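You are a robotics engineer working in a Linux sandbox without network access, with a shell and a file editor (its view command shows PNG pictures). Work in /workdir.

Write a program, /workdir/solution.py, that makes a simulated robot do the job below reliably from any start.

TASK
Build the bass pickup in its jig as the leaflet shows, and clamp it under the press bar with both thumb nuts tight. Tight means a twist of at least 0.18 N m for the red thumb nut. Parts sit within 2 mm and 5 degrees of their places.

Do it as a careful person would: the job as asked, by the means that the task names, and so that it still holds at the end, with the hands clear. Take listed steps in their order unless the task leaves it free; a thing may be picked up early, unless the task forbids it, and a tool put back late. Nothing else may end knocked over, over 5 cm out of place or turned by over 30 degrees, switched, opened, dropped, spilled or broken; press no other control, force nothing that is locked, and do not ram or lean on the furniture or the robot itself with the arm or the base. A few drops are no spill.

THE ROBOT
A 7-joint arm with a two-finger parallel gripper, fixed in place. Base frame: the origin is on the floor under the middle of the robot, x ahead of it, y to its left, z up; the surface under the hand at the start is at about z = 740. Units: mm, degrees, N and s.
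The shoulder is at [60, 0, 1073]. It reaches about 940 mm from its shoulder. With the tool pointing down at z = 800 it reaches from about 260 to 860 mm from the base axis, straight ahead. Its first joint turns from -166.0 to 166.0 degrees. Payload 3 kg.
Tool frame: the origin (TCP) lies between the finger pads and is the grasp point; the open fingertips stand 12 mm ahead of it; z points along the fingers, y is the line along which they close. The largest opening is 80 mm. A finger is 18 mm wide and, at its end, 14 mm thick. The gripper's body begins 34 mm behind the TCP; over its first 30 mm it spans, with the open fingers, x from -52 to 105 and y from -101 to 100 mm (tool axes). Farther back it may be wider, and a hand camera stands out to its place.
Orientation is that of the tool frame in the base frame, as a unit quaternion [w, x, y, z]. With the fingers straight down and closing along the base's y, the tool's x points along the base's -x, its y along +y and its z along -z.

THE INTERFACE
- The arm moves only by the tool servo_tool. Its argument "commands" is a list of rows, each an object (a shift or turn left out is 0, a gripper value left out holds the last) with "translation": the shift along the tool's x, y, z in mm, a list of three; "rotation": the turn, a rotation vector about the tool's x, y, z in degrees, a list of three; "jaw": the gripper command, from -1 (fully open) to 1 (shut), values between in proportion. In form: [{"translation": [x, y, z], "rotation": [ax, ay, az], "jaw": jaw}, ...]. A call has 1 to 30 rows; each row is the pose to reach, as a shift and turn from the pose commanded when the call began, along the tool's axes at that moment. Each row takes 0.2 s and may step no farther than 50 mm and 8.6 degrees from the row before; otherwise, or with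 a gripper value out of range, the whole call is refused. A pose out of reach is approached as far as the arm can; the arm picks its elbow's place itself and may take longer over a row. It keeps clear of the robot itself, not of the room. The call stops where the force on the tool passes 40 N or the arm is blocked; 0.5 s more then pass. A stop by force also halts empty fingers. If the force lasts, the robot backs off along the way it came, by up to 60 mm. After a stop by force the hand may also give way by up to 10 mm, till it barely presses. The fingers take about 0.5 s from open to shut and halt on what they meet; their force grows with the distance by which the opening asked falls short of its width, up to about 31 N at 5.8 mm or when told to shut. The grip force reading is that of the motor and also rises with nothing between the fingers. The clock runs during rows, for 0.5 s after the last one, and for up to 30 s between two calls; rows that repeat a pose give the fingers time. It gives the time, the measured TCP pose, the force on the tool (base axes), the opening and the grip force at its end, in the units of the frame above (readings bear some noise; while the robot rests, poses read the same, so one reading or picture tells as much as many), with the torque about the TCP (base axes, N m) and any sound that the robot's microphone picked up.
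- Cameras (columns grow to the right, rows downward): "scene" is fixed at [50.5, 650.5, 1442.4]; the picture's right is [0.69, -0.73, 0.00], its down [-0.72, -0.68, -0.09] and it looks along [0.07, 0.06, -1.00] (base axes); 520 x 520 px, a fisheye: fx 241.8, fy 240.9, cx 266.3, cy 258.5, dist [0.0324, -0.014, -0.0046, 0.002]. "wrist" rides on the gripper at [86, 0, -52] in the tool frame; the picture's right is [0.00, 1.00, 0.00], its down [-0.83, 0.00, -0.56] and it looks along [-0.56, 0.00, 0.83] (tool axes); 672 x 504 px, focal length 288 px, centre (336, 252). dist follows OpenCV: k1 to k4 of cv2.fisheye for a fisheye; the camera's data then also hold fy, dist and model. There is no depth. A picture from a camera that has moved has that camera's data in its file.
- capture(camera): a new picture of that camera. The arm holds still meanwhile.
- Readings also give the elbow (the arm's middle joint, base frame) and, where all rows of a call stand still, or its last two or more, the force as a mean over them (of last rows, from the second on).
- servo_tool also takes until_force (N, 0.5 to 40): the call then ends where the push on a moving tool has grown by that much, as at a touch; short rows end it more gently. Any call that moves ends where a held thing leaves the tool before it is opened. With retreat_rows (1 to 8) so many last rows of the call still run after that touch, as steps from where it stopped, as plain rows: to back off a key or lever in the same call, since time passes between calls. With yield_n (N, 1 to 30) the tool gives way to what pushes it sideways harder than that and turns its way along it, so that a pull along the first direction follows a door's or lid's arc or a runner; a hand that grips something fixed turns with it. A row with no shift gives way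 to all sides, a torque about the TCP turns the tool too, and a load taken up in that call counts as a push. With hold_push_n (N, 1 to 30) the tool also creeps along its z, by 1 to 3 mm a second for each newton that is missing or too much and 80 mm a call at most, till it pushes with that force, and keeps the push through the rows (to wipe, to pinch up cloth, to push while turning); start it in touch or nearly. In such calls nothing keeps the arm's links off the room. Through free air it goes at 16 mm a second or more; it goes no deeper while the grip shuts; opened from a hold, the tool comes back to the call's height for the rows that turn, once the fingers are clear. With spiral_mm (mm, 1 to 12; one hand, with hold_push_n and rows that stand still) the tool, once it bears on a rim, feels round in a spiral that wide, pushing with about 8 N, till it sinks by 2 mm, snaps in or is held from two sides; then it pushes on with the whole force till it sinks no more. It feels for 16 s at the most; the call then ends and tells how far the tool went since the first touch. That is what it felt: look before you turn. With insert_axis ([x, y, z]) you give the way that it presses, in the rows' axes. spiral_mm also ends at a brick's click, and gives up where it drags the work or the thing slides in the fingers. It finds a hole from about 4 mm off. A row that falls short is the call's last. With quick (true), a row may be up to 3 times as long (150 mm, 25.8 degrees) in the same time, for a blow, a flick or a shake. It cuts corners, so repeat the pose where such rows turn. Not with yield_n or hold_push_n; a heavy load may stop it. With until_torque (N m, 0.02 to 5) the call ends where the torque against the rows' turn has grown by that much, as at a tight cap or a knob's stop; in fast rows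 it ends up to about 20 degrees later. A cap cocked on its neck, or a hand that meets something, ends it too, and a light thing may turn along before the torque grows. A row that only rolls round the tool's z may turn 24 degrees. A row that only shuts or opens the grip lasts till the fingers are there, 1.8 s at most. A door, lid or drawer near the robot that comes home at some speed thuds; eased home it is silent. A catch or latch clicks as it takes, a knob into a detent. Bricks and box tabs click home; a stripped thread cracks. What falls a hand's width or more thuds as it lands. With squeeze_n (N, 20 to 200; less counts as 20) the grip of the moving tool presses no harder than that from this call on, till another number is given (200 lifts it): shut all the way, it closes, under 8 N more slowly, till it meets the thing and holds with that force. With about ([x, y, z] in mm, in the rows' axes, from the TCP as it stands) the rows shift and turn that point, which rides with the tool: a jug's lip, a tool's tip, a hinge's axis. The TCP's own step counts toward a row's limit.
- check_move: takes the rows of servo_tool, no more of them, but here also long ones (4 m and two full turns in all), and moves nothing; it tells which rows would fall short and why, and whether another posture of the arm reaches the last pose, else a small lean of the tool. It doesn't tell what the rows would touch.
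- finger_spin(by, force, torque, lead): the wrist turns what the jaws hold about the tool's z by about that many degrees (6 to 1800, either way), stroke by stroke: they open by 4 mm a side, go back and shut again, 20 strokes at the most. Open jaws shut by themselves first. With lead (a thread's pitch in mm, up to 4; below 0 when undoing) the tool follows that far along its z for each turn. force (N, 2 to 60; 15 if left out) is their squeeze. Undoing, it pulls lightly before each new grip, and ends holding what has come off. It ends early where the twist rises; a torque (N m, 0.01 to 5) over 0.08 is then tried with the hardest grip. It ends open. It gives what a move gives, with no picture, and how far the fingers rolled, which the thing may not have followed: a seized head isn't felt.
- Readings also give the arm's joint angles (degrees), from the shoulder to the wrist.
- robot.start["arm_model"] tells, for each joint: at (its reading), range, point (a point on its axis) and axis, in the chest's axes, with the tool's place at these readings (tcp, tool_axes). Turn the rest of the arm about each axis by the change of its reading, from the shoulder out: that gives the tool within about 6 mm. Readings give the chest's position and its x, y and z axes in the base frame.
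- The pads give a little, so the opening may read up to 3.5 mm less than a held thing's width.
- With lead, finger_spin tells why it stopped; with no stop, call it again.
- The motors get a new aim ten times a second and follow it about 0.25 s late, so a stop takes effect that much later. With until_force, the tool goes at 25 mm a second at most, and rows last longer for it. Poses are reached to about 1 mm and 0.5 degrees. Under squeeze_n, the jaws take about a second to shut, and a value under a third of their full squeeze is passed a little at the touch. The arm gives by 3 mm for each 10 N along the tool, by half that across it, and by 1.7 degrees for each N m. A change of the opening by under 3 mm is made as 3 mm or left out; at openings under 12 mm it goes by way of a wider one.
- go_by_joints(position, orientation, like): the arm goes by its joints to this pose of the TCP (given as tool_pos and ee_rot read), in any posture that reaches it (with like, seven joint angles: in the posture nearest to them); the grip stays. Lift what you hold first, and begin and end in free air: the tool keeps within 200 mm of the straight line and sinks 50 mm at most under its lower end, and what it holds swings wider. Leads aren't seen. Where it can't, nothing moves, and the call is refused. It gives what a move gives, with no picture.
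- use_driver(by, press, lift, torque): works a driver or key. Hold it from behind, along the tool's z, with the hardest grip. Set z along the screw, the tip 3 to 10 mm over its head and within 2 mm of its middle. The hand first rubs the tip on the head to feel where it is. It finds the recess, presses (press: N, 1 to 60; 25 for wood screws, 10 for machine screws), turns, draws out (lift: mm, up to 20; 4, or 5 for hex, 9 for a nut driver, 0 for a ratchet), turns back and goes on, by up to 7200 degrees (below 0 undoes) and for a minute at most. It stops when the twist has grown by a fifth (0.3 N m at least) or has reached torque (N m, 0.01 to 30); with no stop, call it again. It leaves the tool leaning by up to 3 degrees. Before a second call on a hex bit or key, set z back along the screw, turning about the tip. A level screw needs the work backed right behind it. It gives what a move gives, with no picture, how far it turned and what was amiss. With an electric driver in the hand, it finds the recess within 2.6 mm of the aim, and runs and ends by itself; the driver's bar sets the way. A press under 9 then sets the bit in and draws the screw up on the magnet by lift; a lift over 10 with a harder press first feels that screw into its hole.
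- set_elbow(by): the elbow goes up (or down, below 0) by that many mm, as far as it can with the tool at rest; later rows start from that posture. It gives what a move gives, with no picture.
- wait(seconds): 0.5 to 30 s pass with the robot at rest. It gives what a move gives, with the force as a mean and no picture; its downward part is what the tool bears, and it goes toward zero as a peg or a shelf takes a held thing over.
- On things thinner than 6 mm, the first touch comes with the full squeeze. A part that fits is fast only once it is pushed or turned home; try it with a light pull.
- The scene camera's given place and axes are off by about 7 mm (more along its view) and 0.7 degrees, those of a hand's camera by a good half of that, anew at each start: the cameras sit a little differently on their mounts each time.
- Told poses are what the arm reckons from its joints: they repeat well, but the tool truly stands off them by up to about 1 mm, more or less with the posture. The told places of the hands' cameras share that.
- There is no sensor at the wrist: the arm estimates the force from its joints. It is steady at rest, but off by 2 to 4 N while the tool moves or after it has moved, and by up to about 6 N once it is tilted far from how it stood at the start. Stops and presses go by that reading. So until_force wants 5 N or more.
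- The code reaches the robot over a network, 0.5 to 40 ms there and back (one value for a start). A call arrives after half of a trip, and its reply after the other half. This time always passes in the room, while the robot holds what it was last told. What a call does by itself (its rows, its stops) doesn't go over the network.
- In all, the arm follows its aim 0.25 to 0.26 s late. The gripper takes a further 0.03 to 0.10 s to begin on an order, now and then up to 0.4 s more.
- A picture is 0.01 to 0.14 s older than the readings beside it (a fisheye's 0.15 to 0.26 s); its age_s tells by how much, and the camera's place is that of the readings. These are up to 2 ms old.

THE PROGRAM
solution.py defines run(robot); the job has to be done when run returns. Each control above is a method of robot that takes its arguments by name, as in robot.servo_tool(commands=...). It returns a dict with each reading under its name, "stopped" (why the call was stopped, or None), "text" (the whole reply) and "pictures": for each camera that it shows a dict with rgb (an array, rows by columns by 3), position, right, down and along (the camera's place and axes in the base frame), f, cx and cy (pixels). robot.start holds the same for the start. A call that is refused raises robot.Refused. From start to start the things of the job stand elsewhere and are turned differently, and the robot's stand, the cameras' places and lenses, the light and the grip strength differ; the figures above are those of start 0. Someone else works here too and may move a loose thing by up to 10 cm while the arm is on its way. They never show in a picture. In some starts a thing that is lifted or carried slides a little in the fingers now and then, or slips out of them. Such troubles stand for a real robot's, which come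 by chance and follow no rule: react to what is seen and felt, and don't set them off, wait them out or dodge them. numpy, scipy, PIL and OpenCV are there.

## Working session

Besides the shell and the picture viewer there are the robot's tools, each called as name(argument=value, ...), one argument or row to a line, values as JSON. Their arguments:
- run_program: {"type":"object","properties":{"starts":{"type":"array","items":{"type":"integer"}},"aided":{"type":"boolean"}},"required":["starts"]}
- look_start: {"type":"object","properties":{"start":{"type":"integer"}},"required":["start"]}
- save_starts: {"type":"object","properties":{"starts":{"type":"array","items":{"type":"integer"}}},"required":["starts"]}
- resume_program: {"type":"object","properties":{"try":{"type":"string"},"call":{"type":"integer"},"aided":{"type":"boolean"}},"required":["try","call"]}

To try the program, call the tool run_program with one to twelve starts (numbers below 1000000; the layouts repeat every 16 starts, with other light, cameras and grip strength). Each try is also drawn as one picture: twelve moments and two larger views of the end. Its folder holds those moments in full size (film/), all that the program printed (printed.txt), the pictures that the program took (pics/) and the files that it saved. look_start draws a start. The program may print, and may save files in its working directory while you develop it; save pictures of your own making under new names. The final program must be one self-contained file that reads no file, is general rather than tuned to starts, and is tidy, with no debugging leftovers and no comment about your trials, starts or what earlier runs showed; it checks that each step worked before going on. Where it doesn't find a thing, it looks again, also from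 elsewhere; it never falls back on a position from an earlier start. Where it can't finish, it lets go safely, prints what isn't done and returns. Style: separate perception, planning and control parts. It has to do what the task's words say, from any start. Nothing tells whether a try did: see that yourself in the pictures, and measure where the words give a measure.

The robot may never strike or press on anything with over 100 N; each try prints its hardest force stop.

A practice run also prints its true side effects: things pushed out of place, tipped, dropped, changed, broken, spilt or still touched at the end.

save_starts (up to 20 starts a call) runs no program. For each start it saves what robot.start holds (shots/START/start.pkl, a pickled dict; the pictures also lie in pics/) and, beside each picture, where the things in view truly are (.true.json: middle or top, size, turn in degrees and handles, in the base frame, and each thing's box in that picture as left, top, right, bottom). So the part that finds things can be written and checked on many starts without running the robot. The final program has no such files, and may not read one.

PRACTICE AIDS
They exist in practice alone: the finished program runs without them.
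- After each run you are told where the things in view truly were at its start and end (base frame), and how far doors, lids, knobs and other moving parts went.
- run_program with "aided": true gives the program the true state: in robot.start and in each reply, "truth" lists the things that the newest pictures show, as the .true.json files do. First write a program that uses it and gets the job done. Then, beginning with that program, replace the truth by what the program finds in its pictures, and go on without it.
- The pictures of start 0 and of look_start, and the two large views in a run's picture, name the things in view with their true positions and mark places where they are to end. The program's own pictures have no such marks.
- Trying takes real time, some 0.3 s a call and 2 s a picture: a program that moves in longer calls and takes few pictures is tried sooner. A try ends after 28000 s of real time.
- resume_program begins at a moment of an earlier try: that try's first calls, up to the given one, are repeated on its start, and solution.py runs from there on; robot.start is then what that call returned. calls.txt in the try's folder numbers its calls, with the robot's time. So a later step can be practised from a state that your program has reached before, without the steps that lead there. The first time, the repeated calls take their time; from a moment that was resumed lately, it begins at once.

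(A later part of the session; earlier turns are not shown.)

run_program(
  starts=[157,158,159,160,161,162,163,164,165,166,167,168],
)

```text
start 157: the program ran to its end; ended at 985 s after 454 calls; force stops 0; side effects: none; picture: runs/032_start157/film.png
truly, at the start (base frame, mm): brass baseplate middle [411.0, 568.0, 746.0], turned 79.0 degrees; wound coil middle [718.0, 408.0, 747.0], turned -89.0 degrees; wound coil middle [514.0, 429.0, 747.0], turned 172.0 degrees; rod magnet middle [442.0, 148.0, 749.0], turned -145.0 degrees; rod magnet middle [539.0, 296.0, 749.0], turned -176.0 degrees; rod magnet middle [445.0, 212.0, 749.0], turned -53.0 degrees; rod magnet middle [752.0, 59.0, 749.0], turned 171.0 degrees; rod magnet middle [499.0, 114.0, 749.0], turned -109.0 degrees; rod magnet middle [754.0, 176.0, 749.0], turned 121.0 degrees; rod magnet middle [515.0, 164.0, 749.0], turned 169.0 degrees; rod magnet middle [643.0, -42.0, 749.0], turned 3.0 degrees; pickup cover shell middle [677.0, 556.0, 748.0], turned -157.0 degrees; press bar middle [700.0, 179.0, 746.0], turned -83.0 degrees; red thumb nut middle [708.0, 312.0, 747.0], turned -179.0 degrees; red thumb nut middle [676.0, 35.0, 747.0], turned -58.0 degrees; magnet holder middle [610.0, 175.0, 748.0], turned -90.0 degrees
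truly, at the end (base frame, mm): brass baseplate middle [645.0, 400.0, 762.0], turned 90.0 degrees; pickup cover shell middle [645.0, 400.0, 767.0], turned 90.0 degrees; press bar middle [646.0, 400.0, 784.0], turned -90.0 degrees; red thumb nut middle [645.0, 468.0, 798.0], turned 98.0 degrees; red thumb nut middle [645.0, 332.0, 798.0], turned -65.0 degrees; plate rest middle [585.0, 600.0, 745.0], turned -90.0 degrees; pickup leaflet middle [894.0, 273.0, 873.0], turned -84.0 degrees; magnet holder middle [610.0, 175.0, 748.0], turned -90.0 degrees
Trying again: the baseplate is no longer where it was.
A thumb nut is tight at about 0.31 N m.
A thumb nut is tight at about 0.45 N m.
The pickup is built and clamped.

start 158: the program ran to its end; ended at 1796 s after 1301 calls; force stops 0; side effects: none; picture: runs/032_start158/film.png
truly, at the start (base frame, mm): brass baseplate middle [266.0, 463.0, 752.0], turned -117.0 degrees; wound coil middle [393.0, 680.0, 747.0], turned -38.0 degrees; wound coil middle [410.0, 447.0, 747.0], turned 27.0 degrees; rod magnet middle [499.0, 647.0, 749.0], turned 105.0 degrees; rod magnet middle [421.0, 531.0, 749.0], turned 173.0 degrees; rod magnet middle [724.0, 373.0, 749.0], turned -51.0 degrees; rod magnet middle [729.0, 266.0, 749.0], turned -24.0 degrees; rod magnet middle [759.0, 422.0, 749.0], turned 173.0 degrees; rod magnet middle [561.0, 622.0, 749.0], turned -168.0 degrees; rod magnet middle [797.0, 313.0, 749.0], turned 131.0 degrees; rod magnet middle [444.0, 415.0, 749.0], turned 78.0 degrees; pickup cover shell middle [277.0, 771.0, 748.0], turned 114.0 degrees; press bar middle [576.0, 271.0, 746.0], turned -27.0 degrees; red thumb nut middle [520.0, 399.0, 747.0], turned -38.0 degrees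; red thumb nut middle [856.0, 389.0, 747.0], turned -5.0 degrees; plate rest middle [264.0, 530.0, 745.0], turned -13.0 degrees
truly, at the end (base frame, mm): brass baseplate middle [527.0, 527.0, 762.0], turned -45.0 degrees; pickup cover shell middle [527.0, 526.0, 767.0], turned 135.0 degrees; press bar middle [526.0, 527.0, 784.0], turned -45.0 degrees; red thumb nut middle [479.0, 575.0, 798.0], turned -35.0 degrees; red thumb nut middle [575.0, 479.0, 798.0], turned -2.0 degrees; pickup leaflet middle [700.0, 722.0, 873.0], turned -50.0 degrees; magnet holder middle [661.0, 343.0, 748.0], turned -45.0 degrees; plate rest middle [264.0, 530.0, 745.0], turned -13.0 degrees
Trying again: the thumb nut is no longer where it was.
A thumb nut is tight at about 0.20 N m.
Trying again: a thumb nut reads too little twist.
A thumb nut is tight at about 0.21 N m.
The pickup is built and clamped.

start 159: the program ran to its end; ended at 788 s after 381 calls; force stops 0; side effects: none; picture: runs/032_start159/film.png
truly, at the start (base frame, mm): brass baseplate middle [500.0, 81.0, 746.0], turned -37.0 degrees; wound coil middle [491.0, 240.0, 747.0], turned 93.0 degrees; wound coil middle [678.0, 426.0, 747.0], turned -67.0 degrees; rod magnet middle [715.0, 276.0, 749.0], turned -130.0 degrees; rod magnet middle [722.0, -194.0, 749.0], turned -17.0 degrees; rod magnet middle [637.0, -144.0, 749.0], turned -160.0 degrees; rod magnet middle [552.0, -230.0, 749.0], turned 125.0 degrees; rod magnet middle [589.0, 309.0, 749.0], turned -134.0 degrees; rod magnet middle [733.0, -114.0, 749.0], turned 21.0 degrees; rod magnet middle [797.0, 255.0, 749.0], turned -14.0 degrees; rod magnet middle [708.0, 32.0, 749.0], turned -129.0 degrees; press bar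 middle [832.0, -116.0, 746.0], turned -93.0 degrees; red thumb nut middle [708.0, 87.0, 747.0], turned 46.0 degrees; red thumb nut middle [756.0, -74.0, 747.0], turned 41.0 degrees; magnet holder middle [610.0, -25.0, 748.0], turned -90.0 degrees
truly, at the end (base frame, mm): brass baseplate middle [645.0, 200.0, 762.0], turned -90.0 degrees; pickup cover shell middle [646.0, 200.0, 767.0], turned -90.0 degrees; press bar middle [645.0, 199.0, 784.0], turned -90.0 degrees; red thumb nut middle [645.0, 268.0, 798.0], turned -4.0 degrees; red thumb nut middle [645.0, 132.0, 798.0], turned 51.0 degrees; pickup leaflet middle [922.0, 212.0, 873.0], turned -88.0 degrees; plate rest middle [585.0, 400.0, 745.0], turned -90.0 degrees; magnet holder middle [610.0, -25.0, 748.0], turned -90.0 degrees
A thumb nut is tight at about 0.33 N m.
A thumb nut is tight at about 0.53 N m.
The pickup is built and clamped.

start 160: the program ran to its end; ended at 910 s after 445 calls; force stops 0; side effects: none; picture: runs/032_start160/film.png
truly, at the start (base frame, mm): brass baseplate middle [623.0, 626.0, 746.0], turned 129.0 degrees; wound coil middle [548.0, 232.0, 747.0], turned 30.0 degrees; wound coil middle [669.0, 477.0, 747.0], turned -31.0 degrees; rod magnet middle [777.0, 56.0, 749.0], turned 62.0 degrees; rod magnet middle [468.0, 49.0, 749.0], turned 139.0 degrees; rod magnet middle [545.0, 158.0, 749.0], turned -25.0 degrees; rod magnet middle [479.0, 166.0, 749.0], turned 120.0 degrees; rod magnet middle [464.0, 19.0, 749.0], turned 17.0 degrees; rod magnet middle [607.0, -25.0, 749.0], turned -66.0 degrees; rod magnet middle [706.0, 381.0, 749.0], turned 14.0 degrees; pickup cover shell middle [534.0, 375.0, 748.0], turned -92.0 degrees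; press bar middle [700.0, 100.0, 746.0], turned -93.0 degrees; red thumb nut middle [654.0, -45.0, 747.0], turned -86.0 degrees; red thumb nut middle [462.0, -58.0, 747.0], turned -138.0 degrees; plate rest middle [585.0, 500.0, 745.0], turned -90.0 degrees
truly, at the end (base frame, mm): brass baseplate middle [645.0, 300.0, 762.0], turned 90.0 degrees; pickup cover shell middle [645.0, 300.0, 767.0], turned -91.0 degrees; press bar middle [645.0, 300.0, 784.0], turned -90.0 degrees; red thumb nut middle [645.0, 368.0, 798.0], turned -84.0 degrees; red thumb nut middle [645.0, 232.0, 798.0], turned -133.0 degrees; pickup leaflet middle [878.0, 351.0, 873.0], turned -90.0 degrees; plate rest middle [585.0, 500.0, 745.0], turned -90.0 degrees; magnet holder middle [610.0, 75.0, 748.0], turned -90.0 degrees
Trying again: a move fell short (stopped in row 4: the held thing left the tool; the commanded pose is now the measured one).
A thumb nut is tight at about 0.28 N m.
A thumb nut is tight at about 0.45 N m.
The pickup is built and clamped.

start 161: the program ran to its end; ended at 841 s after 416 calls; force stops 0; side effects: none; picture: runs/032_start161/film.png
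truly, at the start (base frame, mm): brass baseplate middle [714.0, 432.0, 746.0], turned 144.0 degrees; wound coil middle [458.0, 174.0, 747.0], turned -67.0 degrees; wound coil middle [720.0, 230.0, 747.0], turned 94.0 degrees; rod magnet middle [435.0, 77.0, 749.0], turned -83.0 degrees; rod magnet middle [633.0, -180.0, 749.0], turned -119.0 degrees; rod magnet middle [580.0, 315.0, 749.0], turned -26.0 degrees; rod magnet middle [586.0, -137.0, 749.0], turned -7.0 degrees; rod magnet middle [696.0, -257.0, 749.0], turned 19.0 degrees; rod magnet middle [697.0, -87.0, 749.0], turned 35.0 degrees; rod magnet middle [743.0, -68.0, 749.0], turned 117.0 degrees; rod magnet middle [436.0, -197.0, 749.0], turned -33.0 degrees; pickup cover shell middle [572.0, 530.0, 748.0], turned -131.0 degrees; press bar middle [852.0, -151.0, 746.0], turned -160.0 degrees; red thumb nut middle [494.0, -9.0, 747.0], turned -170.0 degrees; red thumb nut middle [554.0, 188.0, 747.0], turned -84.0 degrees; magnet holder middle [610.0, -25.0, 748.0], turned -90.0 degrees
truly, at the end (base frame, mm): brass baseplate middle [645.0, 200.0, 762.0], turned 90.0 degrees; pickup cover shell middle [646.0, 201.0, 767.0], turned -90.0 degrees; press bar middle [645.0, 200.0, 784.0], turned -90.0 degrees; red thumb nut middle [645.0, 132.0, 798.0], turned 173.0 degrees; red thumb nut middle [645.0, 268.0, 798.0], turned -36.0 degrees; plate rest middle [585.0, 400.0, 745.0], turned -90.0 degrees; pickup leaflet middle [928.0, 252.0, 873.0], turned -89.0 degrees; magnet holder middle [610.0, -25.0, 748.0], turned -90.0 degrees
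A thumb nut is tight at about 0.33 N m.
A thumb nut is tight at about 0.28 N m.
The pickup is built and clamped.

start 162: the program ran to its end; ended at 910 s after 452 calls; force stops 0; side effects: none; picture: runs/032_start162/film.png
truly, at the start (base frame, mm): brass baseplate middle [583.0, 414.0, 753.0], turned 154.0 degrees; wound coil middle [734.0, 192.0, 747.0], turned -63.0 degrees; wound coil middle [531.0, 161.0, 747.0], turned 131.0 degrees; rod magnet middle [441.0, -26.0, 749.0], turned -19.0 degrees; rod magnet middle [682.0, 64.0, 749.0], turned -28.0 degrees; rod magnet middle [530.0, 259.0, 749.0], turned -159.0 degrees; rod magnet middle [748.0, 72.0, 749.0], turned 46.0 degrees; rod magnet middle [578.0, 280.0, 749.0], turned 143.0 degrees; rod magnet middle [383.0, 17.0, 749.0], turned -82.0 degrees; rod magnet middle [601.0, 85.0, 749.0], turned 20.0 degrees; rod magnet middle [493.0, -69.0, 749.0], turned 33.0 degrees; pickup cover shell middle [710.0, 498.0, 748.0], turned 109.0 degrees; press bar middle [891.0, -81.0, 746.0], turned -163.0 degrees; red thumb nut middle [619.0, -221.0, 747.0], turned -34.0 degrees; red thumb nut middle [704.0, -103.0, 747.0], turned 26.0 degrees; plate rest middle [626.0, 415.0, 745.0], turned -103.0 degrees
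truly, at the end (base frame, mm): brass baseplate middle [645.0, 200.0, 762.0], turned 90.0 degrees; pickup cover shell middle [645.0, 201.0, 767.0], turned 90.0 degrees; press bar middle [646.0, 200.0, 784.0], turned -90.0 degrees; red thumb nut middle [645.0, 132.0, 798.0], turned -6.0 degrees; red thumb nut middle [645.0, 268.0, 798.0], turned 36.0 degrees; pickup leaflet middle [898.0, 256.0, 873.0], turned -95.0 degrees; plate rest middle [626.0, 415.0, 745.0], turned -103.0 degrees; magnet holder middle [610.0, -25.0, 748.0], turned -90.0 degrees
Trying again: the coil is no longer where it was.
A thumb nut is tight at about 0.30 N m.
A thumb nut is tight at about 0.34 N m.
The pickup is built and clamped.

start 163: the program ran to its end; ended at 1031 s after 562 calls; force stops 0; side effects: none; picture: runs/032_start163/film.png
truly, at the start (base frame, mm): brass baseplate middle [457.0, 257.0, 746.0], turned -97.0 degrees; wound coil middle [712.0, 493.0, 747.0], turned -90.0 degrees; wound coil middle [444.0, 512.0, 747.0], turned -110.0 degrees; rod magnet middle [905.0, 88.0, 749.0], turned -153.0 degrees; rod magnet middle [751.0, 394.0, 749.0], turned 77.0 degrees; rod magnet middle [724.0, 292.0, 749.0], turned 79.0 degrees; rod magnet middle [492.0, 175.0, 749.0], turned -50.0 degrees; rod magnet middle [599.0, 189.0, 749.0], turned -31.0 degrees; rod magnet middle [788.0, 42.0, 749.0], turned -4.0 degrees; rod magnet middle [773.0, 281.0, 749.0], turned 111.0 degrees; rod magnet middle [592.0, 417.0, 749.0], turned 165.0 degrees; pickup cover shell middle [567.0, 636.0, 748.0], turned 155.0 degrees; press bar middle [718.0, 65.0, 746.0], turned -104.0 degrees; red thumb nut middle [648.0, -89.0, 747.0], turned 119.0 degrees; red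 thumb nut middle [475.0, 77.0, 747.0], turned 46.0 degrees; magnet holder middle [610.0, 75.0, 748.0], turned -90.0 degrees
truly, at the end (base frame, mm): brass baseplate middle [645.0, 300.0, 762.0], turned -90.0 degrees; pickup cover shell middle [646.0, 300.0, 767.0], turned 90.0 degrees; press bar middle [645.0, 300.0, 784.0], turned -90.0 degrees; red thumb nut middle [645.0, 232.0, 798.0], turned 124.0 degrees; red thumb nut middle [645.0, 368.0, 798.0], turned 43.0 degrees; pickup leaflet middle [910.0, 372.0, 873.0], turned -88.0 degrees; magnet holder middle [610.0, 75.0, 748.0], turned -90.0 degrees; plate rest middle [568.0, 509.0, 745.0], turned -103.0 degrees
Trying again: a move fell short (stopped in row 4: the held thing left the tool; the commanded pose is now the measured one).
A thumb nut is tight at about 0.27 N m.
A thumb nut is tight at about 0.27 N m.
The pickup is built and clamped.

start 164: the program ran to its end; ended at 900 s after 436 calls; force stops 0; side effects: none; picture: runs/032_start164/film.png
truly, at the start (base frame, mm): brass baseplate middle [498.0, 496.0, 746.0], turned -141.0 degrees; wound coil middle [753.0, 505.0, 747.0], turned -37.0 degrees; wound coil middle [548.0, 358.0, 747.0], turned 39.0 degrees; rod magnet middle [616.0, 273.0, 749.0], turned -154.0 degrees; rod magnet middle [785.0, 293.0, 749.0], turned 82.0 degrees; rod magnet middle [608.0, -11.0, 749.0], turned -98.0 degrees; rod magnet middle [614.0, 220.0, 749.0], turned -113.0 degrees; rod magnet middle [729.0, 218.0, 749.0], turned 114.0 degrees; rod magnet middle [542.0, 261.0, 749.0], turned -29.0 degrees; rod magnet middle [574.0, 162.0, 749.0], turned -127.0 degrees; rod magnet middle [804.0, 371.0, 749.0], turned 171.0 degrees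; pickup cover shell middle [546.0, 683.0, 748.0], turned 172.0 degrees; press bar middle [780.0, 149.0, 746.0], turned -87.0 degrees; red thumb nut middle [510.0, 71.0, 747.0], turned -108.0 degrees; red thumb nut middle [845.0, -19.0, 747.0], turned -58.0 degrees; plate rest middle [635.0, 550.0, 745.0], turned -90.0 degrees
truly, at the end (base frame, mm): brass baseplate middle [695.0, 350.0, 762.0], turned -90.0 degrees; pickup cover shell middle [695.0, 350.0, 767.0], turned 90.0 degrees; press bar middle [695.0, 351.0, 784.0], turned -90.0 degrees; red thumb nut middle [695.0, 418.0, 798.0], turned -125.0 degrees; red thumb nut middle [695.0, 282.0, 798.0], turned -71.0 degrees; pickup leaflet middle [942.0, 399.0, 873.0], turned -85.0 degrees; plate rest middle [635.0, 550.0, 745.0], turned -90.0 degrees; magnet holder middle [660.0, 125.0, 748.0], turned -90.0 degrees
A thumb nut is tight at about 0.37 N m.
A thumb nut is tight at about 0.42 N m.
The pickup is built and clamped.

start 165: the program ran to its end; ended at 858 s after 404 calls; force stops 0; side effects: none; picture: runs/032_start165/film.png
truly, at the start (base frame, mm): brass baseplate middle [437.0, 684.0, 746.0], turned -18.0 degrees; wound coil middle [437.0, 379.0, 747.0], turned -41.0 degrees; wound coil middle [333.0, 480.0, 747.0], turned -16.0 degrees; rod magnet middle [540.0, 572.0, 749.0], turned -74.0 degrees; rod magnet middle [686.0, 488.0, 749.0], turned -16.0 degrees; rod magnet middle [717.0, 522.0, 749.0], turned 19.0 degrees; rod magnet middle [521.0, 426.0, 749.0], turned -37.0 degrees; rod magnet middle [589.0, 580.0, 749.0], turned -3.0 degrees; rod magnet middle [819.0, 78.0, 749.0], turned -24.0 degrees; rod magnet middle [736.0, 406.0, 749.0], turned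 18.0 degrees; pickup cover shell middle [233.0, 692.0, 748.0], turned -162.0 degrees; press bar middle [493.0, 210.0, 746.0], turned 145.0 degrees; red thumb nut middle [867.0, 216.0, 747.0], turned -125.0 degrees; red thumb nut middle [788.0, 316.0, 747.0], turned -32.0 degrees; plate rest middle [414.0, 555.0, 745.0], turned -45.0 degrees
truly, at the end (base frame, mm): brass baseplate middle [597.0, 456.0, 762.0], turned -45.0 degrees; pickup cover shell middle [598.0, 457.0, 767.0], turned 135.0 degrees; press bar middle [598.0, 457.0, 784.0], turned 135.0 degrees; red thumb nut middle [646.0, 408.0, 798.0], turned -83.0 degrees; red thumb nut middle [549.0, 504.0, 798.0], turned 24.0 degrees; pickup leaflet middle [765.0, 668.0, 873.0], turned -48.0 degrees; plate rest middle [414.0, 555.0, 745.0], turned -45.0 degrees; magnet holder middle [732.0, 272.0, 748.0], turned -45.0 degrees
A thumb nut is tight at about 0.43 N m.
A thumb nut is tight at about 0.34 N m.
The pickup is built and clamped.

start 166: the program ran to its end; ended at 1103 s after 659 calls; force stops 0; side effects: none; picture: runs/032_start166/film.png
truly, at the start (base frame, mm): brass baseplate middle [509.0, 302.0, 746.0], turned -169.0 degrees; wound coil middle [553.0, 393.0, 747.0], turned 143.0 degrees; wound coil middle [798.0, 406.0, 747.0], turned 68.0 degrees; rod magnet middle [660.0, -9.0, 749.0], turned 86.0 degrees; rod magnet middle [730.0, -86.0, 749.0], turned 83.0 degrees; rod magnet middle [787.0, 200.0, 749.0], turned -29.0 degrees; rod magnet middle [614.0, 289.0, 749.0], turned -129.0 degrees; rod magnet middle [793.0, 274.0, 749.0], turned 168.0 degrees; rod magnet middle [794.0, 332.0, 749.0], turned 164.0 degrees; rod magnet middle [598.0, 85.0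, 749.0], turned 124.0 degrees; pickup cover shell middle [594.0, 673.0, 748.0], turned -72.0 degrees; press bar middle [530.0, 115.0, 746.0], turned -62.0 degrees; red thumb nut middle [753.0, -34.0, 747.0], turned -11.0 degrees
truly, at the end (base frame, mm): pickup cover shell middle [695.0, 350.0, 767.0], turned -90.0 degrees; press bar middle [695.0, 350.0, 784.0], turned -90.0 degrees; red thumb nut middle [695.0, 282.0, 798.0], turned 3.0 degrees; red thumb nut middle [695.0, 418.0, 798.0], turned 55.0 degrees; pickup leaflet middle [956.0, 303.0, 873.0], turned -96.0 degrees; plate rest middle [635.0, 550.0, 745.0], turned -90.0 degrees; magnet holder middle [660.0, 125.0, 748.0], turned -90.0 degrees
A thumb nut is tight at about 0.33 N m.
A thumb nut is tight at about 0.38 N m.
The pickup is built and clamped.

start 167: the program ran to its end; ended at 930 s after 453 calls; force stops 0; side effects: none; picture: runs/032_start167/film.png
truly, at the start (base frame, mm): brass baseplate middle [71.0, 747.0, 746.0], turned 139.0 degrees; wound coil middle [547.0, 649.0, 747.0], turned 94.0 degrees; wound coil middle [351.0, 507.0, 747.0], turned 88.0 degrees; rod magnet middle [340.0, 680.0, 749.0], turned -163.0 degrees; rod magnet middle [629.0, 592.0, 749.0], turned -20.0 degrees; rod magnet middle [491.0, 389.0, 749.0], turned 176.0 degrees; rod magnet middle [651.0, 328.0, 749.0], turned -164.0 degrees; rod magnet middle [619.0, 632.0, 749.0], turned 24.0 degrees; rod magnet middle [429.0, 429.0, 749.0], turned -168.0 degrees; rod magnet middle [467.0, 404.0, 749.0], turned 64.0 degrees; rod magnet middle [650.0, 271.0, 749.0], turned 158.0 degrees; pickup cover shell middle [199.0, 657.0, 748.0], turned 122.0 degrees; press bar middle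 [718.0, 490.0, 746.0], turned -50.0 degrees; red thumb nut middle [541.0, 296.0, 747.0], turned -13.0 degrees; red thumb nut middle [748.0, 333.0, 747.0], turned 89.0 degrees
truly, at the end (base frame, mm): brass baseplate middle [456.0, 597.0, 762.0], turned 135.0 degrees; pickup cover shell middle [456.0, 598.0, 767.0], turned 135.0 degrees; press bar middle [456.0, 598.0, 784.0], turned -45.0 degrees; red thumb nut middle [408.0, 646.0, 798.0], turned -13.0 degrees; red thumb nut middle [504.0, 549.0, 798.0], turned 107.0 degrees; pickup leaflet middle [642.0, 796.0, 873.0], turned -47.0 degrees; plate rest middle [272.0, 697.0, 745.0], turned -45.0 degrees; magnet holder middle [590.0, 414.0, 748.0], turned -45.0 degrees
A thumb nut is tight at about 0.28 N m.
A thumb nut is tight at about 0.47 N m.
The pickup is built and clamped.

start 168: the program ran to its end; ended at 907 s after 470 calls; force stops 1, the hardest at 40 N; side effects: none; picture: runs/032_start168/film.png
truly, at the start (base frame, mm): brass baseplate middle [492.0, 286.0, 746.0], turned 14.0 degrees; wound coil middle [744.0, 399.0, 747.0], turned 98.0 degrees; wound coil middle [512.0, 464.0, 747.0], turned 152.0 degrees; rod magnet middle [526.0, 135.0, 749.0], turned 28.0 degrees; rod magnet middle [723.0, 251.0, 749.0], turned 98.0 degrees; rod magnet middle [517.0, -49.0, 749.0], turned 178.0 degrees; rod magnet middle [678.0, -34.0, 749.0], turned 158.0 degrees; rod magnet middle [603.0, -16.0, 749.0], turned -65.0 degrees; rod magnet middle [498.0, 370.0, 749.0], turned -165.0 degrees; rod magnet middle [511.0, 19.0, 749.0], turned 110.0 degrees; rod magnet middle [725.0, 189.0, 749.0], turned 41.0 degrees; pickup cover shell middle [466.0, 564.0, 748.0], turned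 31.0 degrees; press bar middle [790.0, -79.0, 746.0], turned 87.0 degrees; red thumb nut middle [584.0, 235.0, 747.0], turned 124.0 degrees; red thumb nut middle [475.0, 113.0, 747.0], turned -9.0 degrees; magnet holder middle [610.0, 125.0, 748.0], turned -90.0 degrees
truly, at the end (base frame, mm): brass baseplate middle [645.0, 350.0, 762.0], turned 90.0 degrees; pickup cover shell middle [645.0, 350.0, 767.0], turned -90.0 degrees; press bar middle [645.0, 350.0, 784.0], turned 90.0 degrees; red thumb nut middle [645.0, 418.0, 798.0], turned 126.0 degrees; red thumb nut middle [645.0, 282.0, 798.0], turned -32.0 degrees; pickup leaflet middle [898.0, 418.0, 873.0], turned -85.0 degrees; plate rest middle [585.0, 550.0, 745.0], turned -90.0 degrees; magnet holder middle [610.0, 125.0, 748.0], turned -90.0 degrees
A thumb nut is tight at about 0.27 N m.
A thumb nut is tight at about 0.43 N m.
The pickup is built and clamped.
```

```bash
cd /workdir; cat src/60_job.py | sed -n 1,700p | grep -n "def " ; echo; awk '{print $0}' runs/032_start158/calls.txt | sed -n '380,470p' | cut -c1-220
```

```text
38:    def __init__(self, robot):
48:    def planner(self, without=None):
51:    def go(self, goal, opening=None):
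62:    def straighten_arm(self):
73:    def look_from_above(self, polar):
79:    def look_from(self, poses):
90:    def find_jig(self):
97:    def survey(self, bearing):
100:    def take_stock(self):
120:    def look_around(self, place):
130:    def search_bench(self, shape):
143:    def sight(self, thing):
155:    def over(self, tool, opening, thing):
160:    def take(self, thing, grasp):
190:    def measure_hold(self, view, sway=1.0):
196:    def let_go(self):
200:    def set_down(self, avoiding=()):
216:    def drag(self, thing, poses):
233:    def fetch(self, shape):
253:    def seat_of(self, step):
256:    def look_at_jig(self):
266:    def line_up(self, pose):
271:    def height_over(self, seat):
274:    def insert(self, step):
295:    def look_at_seat(self, step, proud):
311:    def seen_in_place(self, step):
318:    def straddle(self, nut, spin):
326:    def screw_on(self, step):
341:    def tighten(self, nut):
362:    def clamp(self, slack):
374:    def fit(self, step):
393:    def free_hand(self):
404:    def recover(self):
411:    def persist(self, action, *arguments, attempts=8):
423:    def carry_out(self):
430:    def withdraw(self):
441:def run(robot):

380 664.4 s servo_tool
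381 665.7 s servo_tool
382 667.0 s servo_tool
383 670.0 s servo_tool
384 670.0 s capture
385 671.0 s servo_tool
386 671.9 s servo_tool
387 674.9 s servo_tool
388 674.9 s capture
389 675.8 s servo_tool
390 676.8 s servo_tool
391 678.1 s servo_tool
392 679.4 s servo_tool
393 679.4 s capture
394 682.3 s servo_tool
395 683.2 s servo_tool
396 683.2 s capture
397 685.8 s servo_tool
398 747.3 s finger_spin
399 822.9 s finger_spin
400 824.0 s servo_tool
401 828.6 s servo_tool
402 828.6 s capture
403 829.6 s servo_tool
404 829.6 s capture
405 833.7 s servo_tool
406 835.8 s servo_tool
407 836.7 s servo_tool
408 837.6 s servo_tool
409 838.6 s servo_tool
410 839.5 s servo_tool
411 840.4 s servo_tool
412 841.3 s servo_tool
413 842.2 s servo_tool
414 843.2 s servo_tool
415 844.1 s servo_tool
416 845.0 s servo_tool
417 845.9 s servo_tool
418 846.8 s servo_tool
419 848.2 s servo_tool
420 849.1 s servo_tool
421 850.0 s servo_tool
422 850.9 s servo_tool
423 851.8 s servo_tool
424 852.8 s servo_tool
425 853.7 s servo_tool
426 854.6 s servo_tool
427 855.5 s servo_tool
428 856.4 s servo_tool
429 857.3 s servo_tool
430 858.3 s servo_tool
431 859.2 s servo_tool
432 860.1 s servo_tool
433 861.0 s servo_tool
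434 861.9 s servo_tool
435 862.9 s servo_tool
436 863.8 s servo_tool
437 864.7 s servo_tool
438 865.6 s servo_tool
439 866.5 s servo_tool
440 867.4 s servo_tool
441 868.4 s servo_tool
442 869.3 s servo_tool
443 870.2 s servo_tool
444 871.1 s servo_tool
445 872.0 s servo_tool
446 872.9 s servo_tool
447 873.9 s servo_tool
448 874.8 s servo_tool
449 875.7 s servo_tool
450 876.6 s servo_tool
451 877.5 s servo_tool
452 878.4 s servo_tool
453 879.4 s servo_tool
454 880.3 s servo_tool
455 881.2 s servo_tool
456 882.1 s servo_tool
457 883.0 s servo_tool
458 884.0 s servo_tool
459 884.9 s servo_tool
460 885.8 s servo_tool
461 886.7 s servo_tool
462 888.0 s servo_tool
463 894.2 s servo_tool
464 897.3 s servo_tool
465 899.4 s servo_tool
466 900.4 s servo_tool
467 901.3 s servo_tool
468 902.2 s servo_tool
469 903.1 s servo_tool
470 904.0 s servo_tool
```

View /workdir/runs/032_start158/film.png

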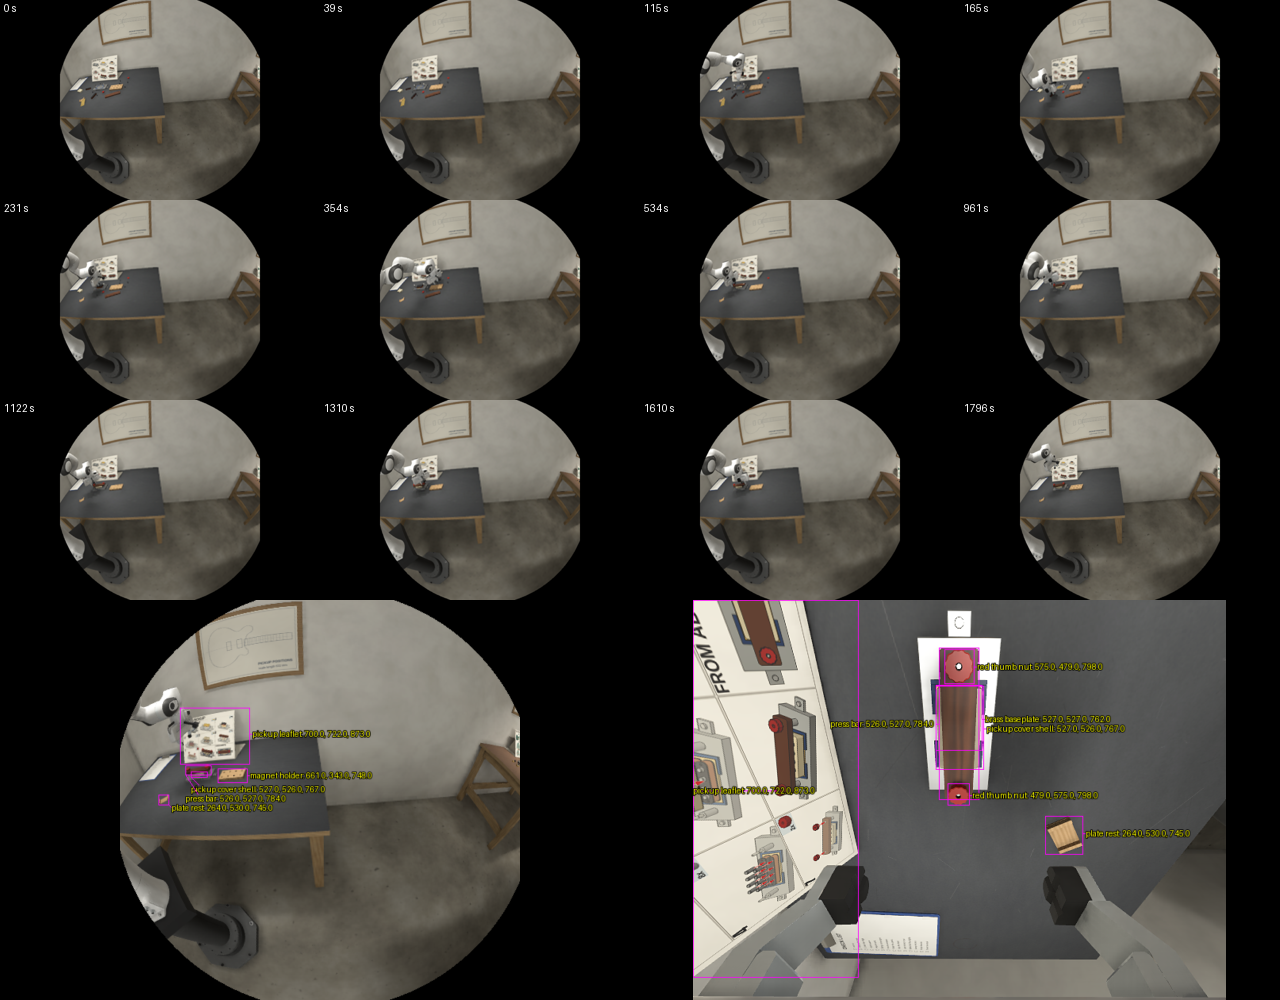

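```bash
cd /workdir; sed -n 1,47p src/60_job.py; sed -n 316,445p src/60_job.py; cat src/50_arm.py
```

```text
# ======================================================================================================================
# The job
# ======================================================================================================================

@dataclass
class Step:
    shape: Shape
    base: int                     # the step whose part this one is set on, or None for the jig
    seat: np.ndarray              # in the frame of that part
    entry: float                  # how high over its seat the part comes clear of all that is below it


STEPS = ([Step(PLATE, None, shift(), 2.3)]
         + [Step(COIL, 0, shift(0, side * ROW_Y, PLATE.height), entry) for side, entry in ((1, 9.1), (-1, COIL.height))]
         + [Step(MAGNET, coil, shift(x), COIL.height) for coil in (1, 2) for x in BORE_X]
         + [Step(COVER, 0, shift(z=PLATE.height), MAGNET.height),
            Step(BAR, None, shift(z=SLEEVE_TOP), STUD_TOP - SLEEVE_TOP)]
         + [Step(NUT, None, shift(side * STUD_X, 0, SLEEVE_TOP + BAR.height), 11.1) for side in SIDES])

# Tool poses in polar form from which the bench is seen; bearings count from the jig's.
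SURVEY = ([(bearing, 370, 1010, 0, 0, 0) for bearing in (54, 27, 0, -27, -54)]
          + [(bearing, 695, 980, 0, 0, 0) for bearing in (-62, -37, -12, 12, 37, 62)]
          + [(bearing, 740, 1000, 0, -12, 175) for bearing in (60, 36, 12, -12, -36, -60)])
# Yaw from the jig's bearing, lean and distance of the close views of the jig.
CLOSE_VIEWS = [(180, 5, 160), (180, -20, 170), (90, -25, 190), (90, 20, 170),
               (0, -10, 170), (0, 15, 160), (-70, -25, 190)]
# Where a part is offered to its seat, in turn, until it goes in.
PROBES = [(0, 0), (0, 0), (0.9, 0), (-0.9, 0), (0, 0.8), (0, -0.8), (1.7, 0), (-1.7, 0)]
TIGHT = 0.18                      # N m
TWIST_NOISE = 0.2                 # N m that the highest of a few readings may be too high
NUT_LOBE = 30.0                   # degrees from one lobe of a nut to the next
NUT_ON_THREAD = 6.0               # how high over the bar a nut is when its thread meets the stud's


class Job:
    def __init__(self, robot):
        self.arm = Arm(robot)
        self.bench = self.outline = None
        self.held = None          # the part in the fingers, with its pose in the tool frame
        self.drift = np.eye(4)    # how far the arm's reckoning is off while the hand is over the jig
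        self.mishaps = []         # views of the place of the last setback, with their area
        self.to_do = [f'fit a {step.shape.name}' for step in STEPS] + ['tighten a thumb nut'] * 2

    # ---- Moving about ----

        return fit.pose if clear and np.linalg.norm(off[:3]) < 1.8 and np.linalg.norm(off[3:]) < 3 else None

    def straddle(self, nut, spin):
        """Puts the open fingers round a nut that sits on its stud."""
        grasp = grip(NUT, GRIP_HEIGHT[NUT])
        tool = from_polar(np.r_[to_polar(self.drift @ nut @ grasp.tool)[:3], 0, 0, spin])
        self.go(shift(z=NUT.height) @ tool, grasp.opening)
        if self.arm.lower(NUT.height, 2.0) > 2.5:
            raise Setback('the fingers met something beside the thumb nut')

    def screw_on(self, step):
        """Runs the held nut down until it bears on the bar."""
        seat, self.held = self.seat_of(step), None
        for _ in range(4):
            for _ in range(3):
                if self.arm.spin(TIGHT + 0.07):
                    break
            self.arm.set_opening(grip(NUT, GRIP_HEIGHT[NUT]).opening)
            self.straighten_arm()
            fit = self.look_at_seat(step, 4.0)
            height = step_between(seat, fit.pose)[2]
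            if fit.quality < 0.4 or height < 1:
                return
            self.straddle(seat @ shift(z=height), 90)

    def tighten(self, nut):
        """Turns a nut with the hardest grip, a lobe at a time, until it is surely tight. Gives the twist reached.

        Once the pads slip, the twist peaks at each lobe. Single readings are coarse, so lobes are averaged.
        """
        arm, idle, twists = self.arm, [], []
        for _ in range(5):
            self.straddle(nut.pose, 185)
            idle += arm.twists(NUT_LOBE) + arm.twists(NUT_LOBE)
            arm.set_opening(0)
            lobes, surely = [], 0.0
            while surely < TIGHT and to_polar(arm.pose)[5] > -70:
                lobes.append(arm.twists(NUT_LOBE))
                twist = np.mean(lobes, axis=0).max() - np.mean(idle)
                surely = twist - TWIST_NOISE / math.sqrt(len(lobes))
            twists.append(twist)
            arm.set_opening(arm.opening + 14)
            if surely >= TIGHT:
                return twist
        return max(twists)

    def clamp(self, slack):
        """Tightens the nuts in the list, and strikes those that are tight off it."""
        for nut in list(slack):
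            twist = self.tighten(nut)
            if twist >= TIGHT:
                print(f'A thumb nut is tight at about {twist:.2f} N m.')
                slack.remove(nut)
                self.to_do.pop(0)
        if slack:
            raise Setback('a thumb nut reads too little twist')
        self.go(shift(z=130) @ self.bench.jig.pose @ POINT_DOWN, 80)

    def fit(self, step):
        """Fits one part and sees that it is in its place."""
        pose = self.seen_in_place(step) if self.bench.missing(step.shape) else None
        if pose is None:
            while self.mishaps:
                self.bench.add_strays(*self.mishaps.pop())
            self.fetch(step.shape)
            self.insert(step)
            if step.shape is NUT:
                self.screw_on(step)
            else:
                self.let_go()
            pose = self.seen_in_place(step)
        if pose is None:
            raise Setback(f'the {step.shape.name} is not seen in its place')
        self.bench.built.append(Thing(step.shape, pose))

    # ---- The whole job ----

    def free_hand(self):
        """Lifts the hand clear after a setback, and sets down what it still holds."""
        arm = self.arm
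        if self.held and not arm.holds(self.held.shape):
            self.held = None
        if not self.held:
            arm.set_opening(min(80, arm.opening + 8) if arm.opening > 5 else 14)
        arm.follow(line(arm.pose, shift(z=SAFE_HEIGHT) @ arm.pose, 10))
        if self.held:
            self.set_down()

    def recover(self):
        place = self.arm.pose
        self.free_hand()
        self.straighten_arm()
        if self.outline is not None:
            self.mishaps = [self.look_around(place)]

    def persist(self, action, *arguments, attempts=8):
        """Does something, and tries it again after each setback."""
        for attempt in range(1, attempts + 1):
            try:
                if attempt > 1:
                    self.recover()
                return action(*arguments)
            except Setback as setback:
                if attempt == attempts:
                    raise Stuck(setback) from None
                print(f'Trying again: {setback}.')

    def carry_out(self):
        self.persist(self.take_stock, attempts=3)
        for step in STEPS:
            self.persist(self.fit, step)
            self.to_do.pop(0)
        self.persist(self.clamp, self.bench.built[-2:], attempts=4)

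    def withdraw(self):
        """Leaves the hand empty and clear of the work. What it can't carry away, it lets go right under it."""
        try:
            self.free_hand()
        except (Setback, Stuck):
            if self.held:
                self.arm.lower(self.arm.pose[2, 3] - self.bench.table_z, 2.0)
                self.let_go()
        self.arm.follow(line(self.arm.pose, shift(z=70) @ self.arm.pose, 15))


def run(robot):
    job = Job(robot)
    try:
        job.carry_out()
        print('The pickup is built and clamped.')


# ======================================================================================================================
# Control
# ======================================================================================================================

class Setback(Exception):
    """A step didn't work; it can be tried again after a look round."""


class Stuck(Exception):
    """The job can't go on."""


STILL = np.zeros(6)
TOUCH_FORCE = 6.0


class Arm:
    """Moves the hand and keeps its latest readings."""

    def __init__(self, robot):
        self.robot, self.camera = robot, Camera()
        self.read(robot.start)

    def read(self, reply):
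        w, x, y, z = reply['ee_rot']
        self.pose = frame(reply['tool_pos'], Rotation.from_quat([x, y, z, w]).as_matrix())
        self.opening, self.joints = reply['grip_width'], np.array(reply['joint angles'])
        self.force, self.torque = np.array(reply['contact_force']), np.array(reply['wrist_torque'])
        self.stopped, self.text = reply['stopped'], reply['text']

    def call(self, control, **arguments):
        try:
            return getattr(self.robot, control)(**arguments)
        except self.robot.Refused as refusal:
            raise Setback(f'the robot refused a call ({refusal})') from None

    def look(self):
        return View(self.call('capture', camera='wrist')['pictures']['wrist'], self.pose, self.opening, self.camera)

    def send(self, steps, opening=None, **options):
        """One call, with rows given as steps from where the tool stands."""
        rows = [{'translation': step[:3].tolist(), 'rotation': step[3:].tolist()} for step in np.array(steps, float)]
        if opening is not None:
            for row in rows:
                row['jaw'] = float(np.clip(1 - opening / 40, -1, 1))
        self.read(self.call('servo_tool', commands=rows, **options))

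    def follow(self, poses, opening=None, **options):
        """Goes through the poses, a row for each. Tells whether the arm got to the last one."""
        for first in range(0, len(poses), 27):
            part = poses[first:first + 27]
            part = line(self.pose, part[0], 48)[:-1][:3] + part
            self.send([step_between(self.pose, pose) for pose in part], opening, **options)
            if self.stopped or distance(self.pose, part[-1]) > 12:
                return False
        return True

    def move(self, poses, opening=None):
        """Goes through poses in free air."""
        if poses and not self.follow(poses + poses[-1:], opening):
            raise Setback(f'a move fell short ({self.stopped or "out of reach"})')

    def move_to(self, goal, opening=None, pace=20.0):
        self.move(line(self.pose, goal, pace), opening)

    def settle(self, goal, tolerance=0.5):
        for _ in range(2):
            if distance(self.pose, goal) > tolerance:
                self.move_to(goal)

    def lower(self, depth, pace=1.0, force=TOUCH_FORCE):
        """Goes straight down by depth, or until the hand meets something. Gives how far it is short."""
        goal = shift(z=-depth) @ self.pose
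        self.follow(line(self.pose, goal, pace), until_force=force)
        return self.pose[2, 3] - goal[2, 3]

    def rise(self, height, opening=None, pace=10.0):
        self.move_to(shift(z=height) @ self.pose, opening, pace)

    def set_opening(self, opening):
        self.send([STILL] * 3, opening)

    def holds(self, shape):
        """Whether the shut fingers stand far enough apart for such a part. The pads give a little."""
        return self.opening > 2 * shape.half[1] - 6

    def downward(self):
        return (-self.pose[2, :3]).tolist()

    def feel_for_hole(self):
        self.send([STILL] * 2, hold_push_n=8, spiral_mm=3, insert_axis=self.downward())

    def slide(self, poses):
        """Goes through the poses while it presses down."""
        return self.follow(poses, hold_push_n=8, insert_axis=self.downward())

    def spin(self, torque):
        """Runs a nut down its thread for some turns. Tells whether its twist rose."""
        self.read(self.call('finger_spin', by=1440, force=15, torque=torque, lead=1.0))
        return self.stopped is not None

    def twists(self, angle):
        """Turns the hand clockwise by this angle in six steps. Gives the twist that it reads after each."""
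        readings = []
        for _ in range(6):
            self.send([np.r_[0, 0, 0, 0, 0, angle / 6]] * 2)
            readings.append(self.torque[2])
        return readings

    def raise_elbow(self):
        """Puts the elbow back up, as planning takes it to be."""
        if abs(self.joints[2]) > 22:
            self.read(self.call('set_elbow', by=300))

    def unwind(self, pose):
        """Goes to a pose in free air by the joints, into the posture that planning takes the arm to have."""
        x, y, z, w = Rotation.from_matrix(pose[:3, :3]).as_quat().tolist()
        position, like = pose[:3, 3].tolist(), arm_joints(pose).tolist()
        self.read(self.call('go_by_joints', position=position, orientation=[w, x, y, z], like=like))
```

```bash
cd /workdir; cat dev/dbg.py; cat dev/lg.sh; ls runs/032_start158 | head; for s in 157 158 159 160 161 162 163 164 165 166 167 168; do echo $s $(awk '$4=="finger_spin"{printf "%s ", $1}' runs/032_start$s/calls.txt) total $(wc -l < runs/032_start$s/calls.txt); done
```

```text
import pickle, re, time, traceback
np.set_printoptions(precision=1, suppress=True, linewidth=220)
_log = open('log.txt', 'w'); _n = [0]; _depth = [0]; _calls = [0]
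def log(*a): print(' ' * _depth[0], *a, file=_log, flush=True)
def _short(x):
    if isinstance(x, Thing) and x.fallen: c = x.pose @ inverse(ON_ITS_SIDE); return f'{x.shape.name}_@{c[:3, 3]}/y{yaw_of(c):.0f}/t{tilt_of(c):.0f}'
    if isinstance(x, Thing): return f'{x.shape.name}@{x.pose[:3, 3]}/y{yaw_of(x.pose):.0f}/t{tilt_of(x.pose):.0f}'
    if isinstance(x, Shape): return x.name
    if isinstance(x, Step): return x.shape.name
    if isinstance(x, Grasp): return f'G{x.tool[:3, 3]} y{yaw_of(x.tool @ POINT_DOWN):.0f} t{tilt_of(x.tool @ POINT_DOWN):.0f} o{x.opening:.0f}'
    if isinstance(x, np.ndarray) and x.shape == (4, 4): return str(x[:3, 3])
    if isinstance(x, (float, np.floating)): return f'{x:.2f}' if abs(x) < 1 else f'{x:.1f}'
    if isinstance(x, (list, tuple)): return f'[{len(x)}]'
    if isinstance(x, View): return 'view'
    return str(x)[:30]
def _wrap(cls, name):
    f = getattr(cls, name)
    def g(self, *a, **k):
        log(f'{name}({", ".join(map(_short, a))}) #{_calls[0]}'); _depth[0] += 1
        try:
            r = f(self, *a, **k)
            if r is not None and not isinstance(r, list): log('->', _short(r))
            return r
        except Exception as e:
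            if not hasattr(e, 'told'): e.told = 1; log('!!', repr(e))
            raise
        finally: _depth[0] -= 1
    setattr(cls, name, g)
for _m in 'take_stock look_around search_bench take set_down drag insert seen_in_place screw_on recover fit tighten withdraw find_astray'.split():
    if hasattr(Job, _m): _wrap(Job, _m)
for _m in 'lower feel_for_hole slide spin'.split(): _wrap(Arm, _m)
_settle = Arm.settle
def settle(self, goal, *a, **k):
    before = self.pose; _settle(self, goal, *a, **k)
    if traceback.extract_stack(limit=2)[0].name == 'line_up': log('lined', step_between(goal, before)[[0, 1, 5]], step_between(goal, self.pose)[[0, 1, 3, 4, 5]]); self.lined = goal
Arm.settle = settle
_lower = Arm.lower
def lower(self, *a, **k):
    r = _lower(self, *a, **k)
    if traceback.extract_stack(limit=2)[0].name == 'insert': log('aside', step_between(self.lined, self.pose)[[0, 1, 3, 4, 5]])
    return r
Arm.lower = lower
_look = Arm.look
def look(self):
    v = _look(self); _calls[0] += 1; v.n = _n[0]; _n[0] += 1
    pickle.dump(dict(png=cv2.imencode('.png', v.image.astype(np.uint8))[1], f=v.focal, cx=v.centre[0] + .5, cy=v.centre[1] + .5, tool=v.tool, opening=v.opening, mount=v.camera.mount), open(f'v_{v.n:03d}.pkl', 'wb'))
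    return v
Arm.look = look
_read = Arm.read
def read(self, reply):
    _read(self, reply); _calls[0] += 1 if hasattr(self, 'began') else 0; self.began = 1
    extra = [l for l in self.text.split('\n') if ': [' not in l and not l.startswith(('time_s', 'grip_width', 'gripper_force', 'chest'))]
    if extra or self.stopped: log('   *', f"t{reply['time_s']:.0f}", self.pose[:3, 3], 'F', self.force, 'o', self.opening, str(extra)[:260])
Arm.read = read
_fit = fit_pose
def fit_pose(shape, guess, views, spread, solids=(), search=True):
    r = _fit(shape, guess, views, spread, solids, search)
    who = traceback.extract_stack(limit=2)[0].name
    if who in ('look_at_seat', 'look_at_jig') or (who == 'fit_hold' and (spread[1] < 0.45 or r.quality > 0.6)) or (who == 'refit' and spread[0] > 1.5):
        log(f'fit {who} v{getattr(views[0] if len(views) else 0, "n", -1)} {shape.name} q{r.quality:.2f} s{r.share:.2f}', step_between(guess, r.pose))
    return r
_update = Bench.update
def update(self, views, area):
    before = list(self.loose); _update(self, views, area)
    same = lambda t, ts: any(u.shape is t.shape and distance(u.pose, t.pose) < 4 for u in ts)
    log('update', [v.n for v in views][::max(1, len(views) - 1)], 'new:', [_short(t) for t in self.loose if not same(t, before)], 'gone:', [_short(t) for t in before if not same(t, self.loose)])
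Bench.update = update
_elbow = Arm.raise_elbow
def raise_elbow(self):
    j, p = self.joints, self.pose; _elbow(self)
    if j is not self.joints: log('elbow', j, self.joints, step_between(p, self.pose)[:3])
Arm.raise_elbow = raise_elbow
_run = run
def run(robot):
    t = time.time()
    try: _run(robot)
    except Exception: log(traceback.format_exc()); raise
    finally: print('real time %.0f s, %d calls, %d pictures' % (time.time() - t, _calls[0], _n[0]))
_stray = find_stray
def find_stray(app, views, *a):
    t = time.process_time(); r = _stray(app, views, *a); log('STRAY', app.shape.name, [v.n for v in views], _short(r), f'{time.process_time() - t:.0f}s'); return r
#!/bin/bash
# lg.sh run [from] [to]
sed -e "s/, 'stops so far[^']*'//; s/'stops so far[^']*'\(, \)\?//" runs/$1/log.txt | grep -v "\[\]$\|look_at_jig\|elbow\|far as the arm can: row 1'\]" | sed -e 's/(the readings are from after the stop); the commanded pose is now the measured one//; s/^ *//; s/the force on the tool changed by as much as was asked; the commanded pose now lies on the row.s line, as far along as the tool got/touch/; s/stopped: the twist at the wrist rose to the torque asked for/twist/' | awk '/^->/{printf " %s", $0; next}{printf "\n%s", $0}' | cut -c1-${W:-170} | sed -n "${2:-1},${3:-2000}p"
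calls.txt
film
film.png
pics
printed.txt
solution.py
157 359 360 361 381 382 383 total 454
158 346 347 398 399 total 1301
159 299 300 321 322 total 381
160 345 346 347 366 367 total 445
161 309 310 311 331 332 333 total 416
162 352 353 354 373 374 375 total 452
163 358 359 360 382 383 total 562
164 351 352 353 375 376 377 total 436
165 309 310 311 344 345 total 404
166 342 343 363 364 total 659
167 349 350 351 372 373 374 total 453
168 304 305 306 325 326 327 total 470
```

```bash
cd /workdir; ls dev; ls; grep -h "tight at about" runs/0{24,27,29,30,32}_*/printed.txt | awk '{print $8}' | sort | uniq -c | tr '\n' ' '; echo; for d in runs/0{24,27,29,30,32}_*; do echo -n "$(basename $d): "; grep -h "tight at about" $d/printed.txt | awk '{printf "%s ", $8}'; echo -n " | "; done; grep -n "NUT" src/00_head.py src/25_things.py src/40_plan.py | head -40
```

```text
at.py
base.py
build.py
cal16.pkl
dbg.py
dl.sh
drop.py
ed.py
final_a.py
inv.py
inv0.pkl
inv1.pkl
kin.py
lg.sh
m1.py
m2.py
m3.py
m4.py
m5.py
met.py
par0.pkl
rebuild.py
sheet.py
show.py
sim.py
slips.py
stock.py
strays.py
surv.py
t1.py
t10.py
t11.py
t12.py
t13.py
t14.py
t15.py
t16.py
t17.py
t18.py
t19.py
t2.py
t20.py
t21.py
t22.py
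t23.py
t24.py
t25.py
t26.py
t3.py
t30.py
t31.py
t32.py
t33.py
t34.py
t35.py
t36.py
t4.py
t40.py
t41.py
t5.py
t6.py
t7.py
t8.py
t9.py
top.py
truth.py
util.py
x1.py
x2.py
x3.py
x4.py
x5.py
x6.py
x7.py
x8.py
x9.py
x_survey.py
xlib.py
xpick.py
dev
pics
runs
shots
solution.py
src
start0
view
      1 0.20       2 0.21       2 0.22       1 0.24       1 0.25       5 0.26       5 0.27       8 0.28       2 0.29       6 0.30       3 0.31       6 0.32       7 0.33       7 0.34       4 0.35       3 0.36       3 0.37       7 0.38       6 0.39       6 0.40       4 0.41       3 0.42       3 0.43       1 0.44       6 0.45       1 0.46       2 0.47       1 0.48       2 0.49       1 0.50       1 0.51       2 0.53       1 0.54       1 0.59 
024_start112: 0.45 0.32  | 024_start113: 0.41 0.51  | 024_start114: 0.38 0.34  | 024_start115: 0.39 0.45  | 024_start116: 0.21 0.24  | 024_start117: 0.54 0.39  | 024_start118: 0.29 0.41  | 024_start119: 0.47 0.50  | 024_start120: 0.26 0.32  | 024_start121: 0.35 0.26  | 024_start122:  | 024_start123:  | 027_start122: 0.30 0.48  | 027_start123:  | 027_start124: 0.45 0.45  | 027_start125: 0.39 0.30  | 027_start126: 0.26 0.36  | 027_start127: 0.22 0.25  | 027_start128: 0.32 0.35  | 027_start129: 0.41 0.31  | 027_start130: 0.40 0.43  | 027_start131: 0.34 0.31  | 027_start132: 0.59 0.40  | 027_start133: 0.40 0.49  | 029_start123: 0.29 0.53  | 029_start134: 0.34 0.38  | 029_start135: 0.37 0.28  | 029_start136: 0.27 0.38  | 029_start137: 0.34 0.37  | 029_start138: 0.28 0.28  | 029_start139: 0.39 0.33  | 029_start140: 0.38 0.30  | 029_start141: 0.46 0.32  | 029_start142: 0.32 0.27  | 029_start143: 0.22 0.30  | 029_start144: 0.33 0.28  | 030_start145: 0.39 0.42  | 030_start146: 0.42 0.38  | 030_start147: 0.40 0.33  | 030_start148: 0.26 0.44  | 030_start149: 0.36 0.34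  | 030_start150: 0.38 0.40  | 030_start151: 0.30 0.35  | 030_start152: 0.39 0.35  | 030_start153: 0.28 0.36  | 030_start154: 0.32 0.40  | 030_start155: 0.41 0.26  | 030_start156: 0.33 0.49  | 032_start157: 0.31 0.45  | 032_start158: 0.20 0.21  | 032_start159: 0.33 0.53  | 032_start160: 0.28 0.45  | 032_start161: 0.33 0.28  | 032_start162: 0.30 0.34  | 032_start163: 0.27 0.27  | 032_start164: 0.37 0.42  | 032_start165: 0.43 0.34  | 032_start166: 0.33 0.38  | 032_start167: 0.28 0.47  | 032_start168: 0.27 0.43  | src/00_head.py:230:NUT = Shape('thumb nut', [cylinder(0, 0, 12.4, 5.3, 14.6, 48), hole(0, 0, 3.2, 15, 24)],
src/00_head.py:247:PARTS = (PLATE, COIL, COIL_ON_EDGE, MAGNET, COVER, BAR, NUT)
src/25_things.py:19:               Appearance(NUT, ((-0.4, 0.8), (0.4, 1.5), (-0.1, 0.3))),
src/25_things.py:24:STOCK = {COIL.name: 2, MAGNET.name: 8, NUT.name: 2}       # of all else there is one
src/40_plan.py:5:GRIP_HEIGHT = {PLATE: 0.6, COIL: 9.0, COIL_ON_EDGE: 9.0, MAGNET: 11.0, COVER: 6.0, BAR: 3.0, NUT: 4.5}
```

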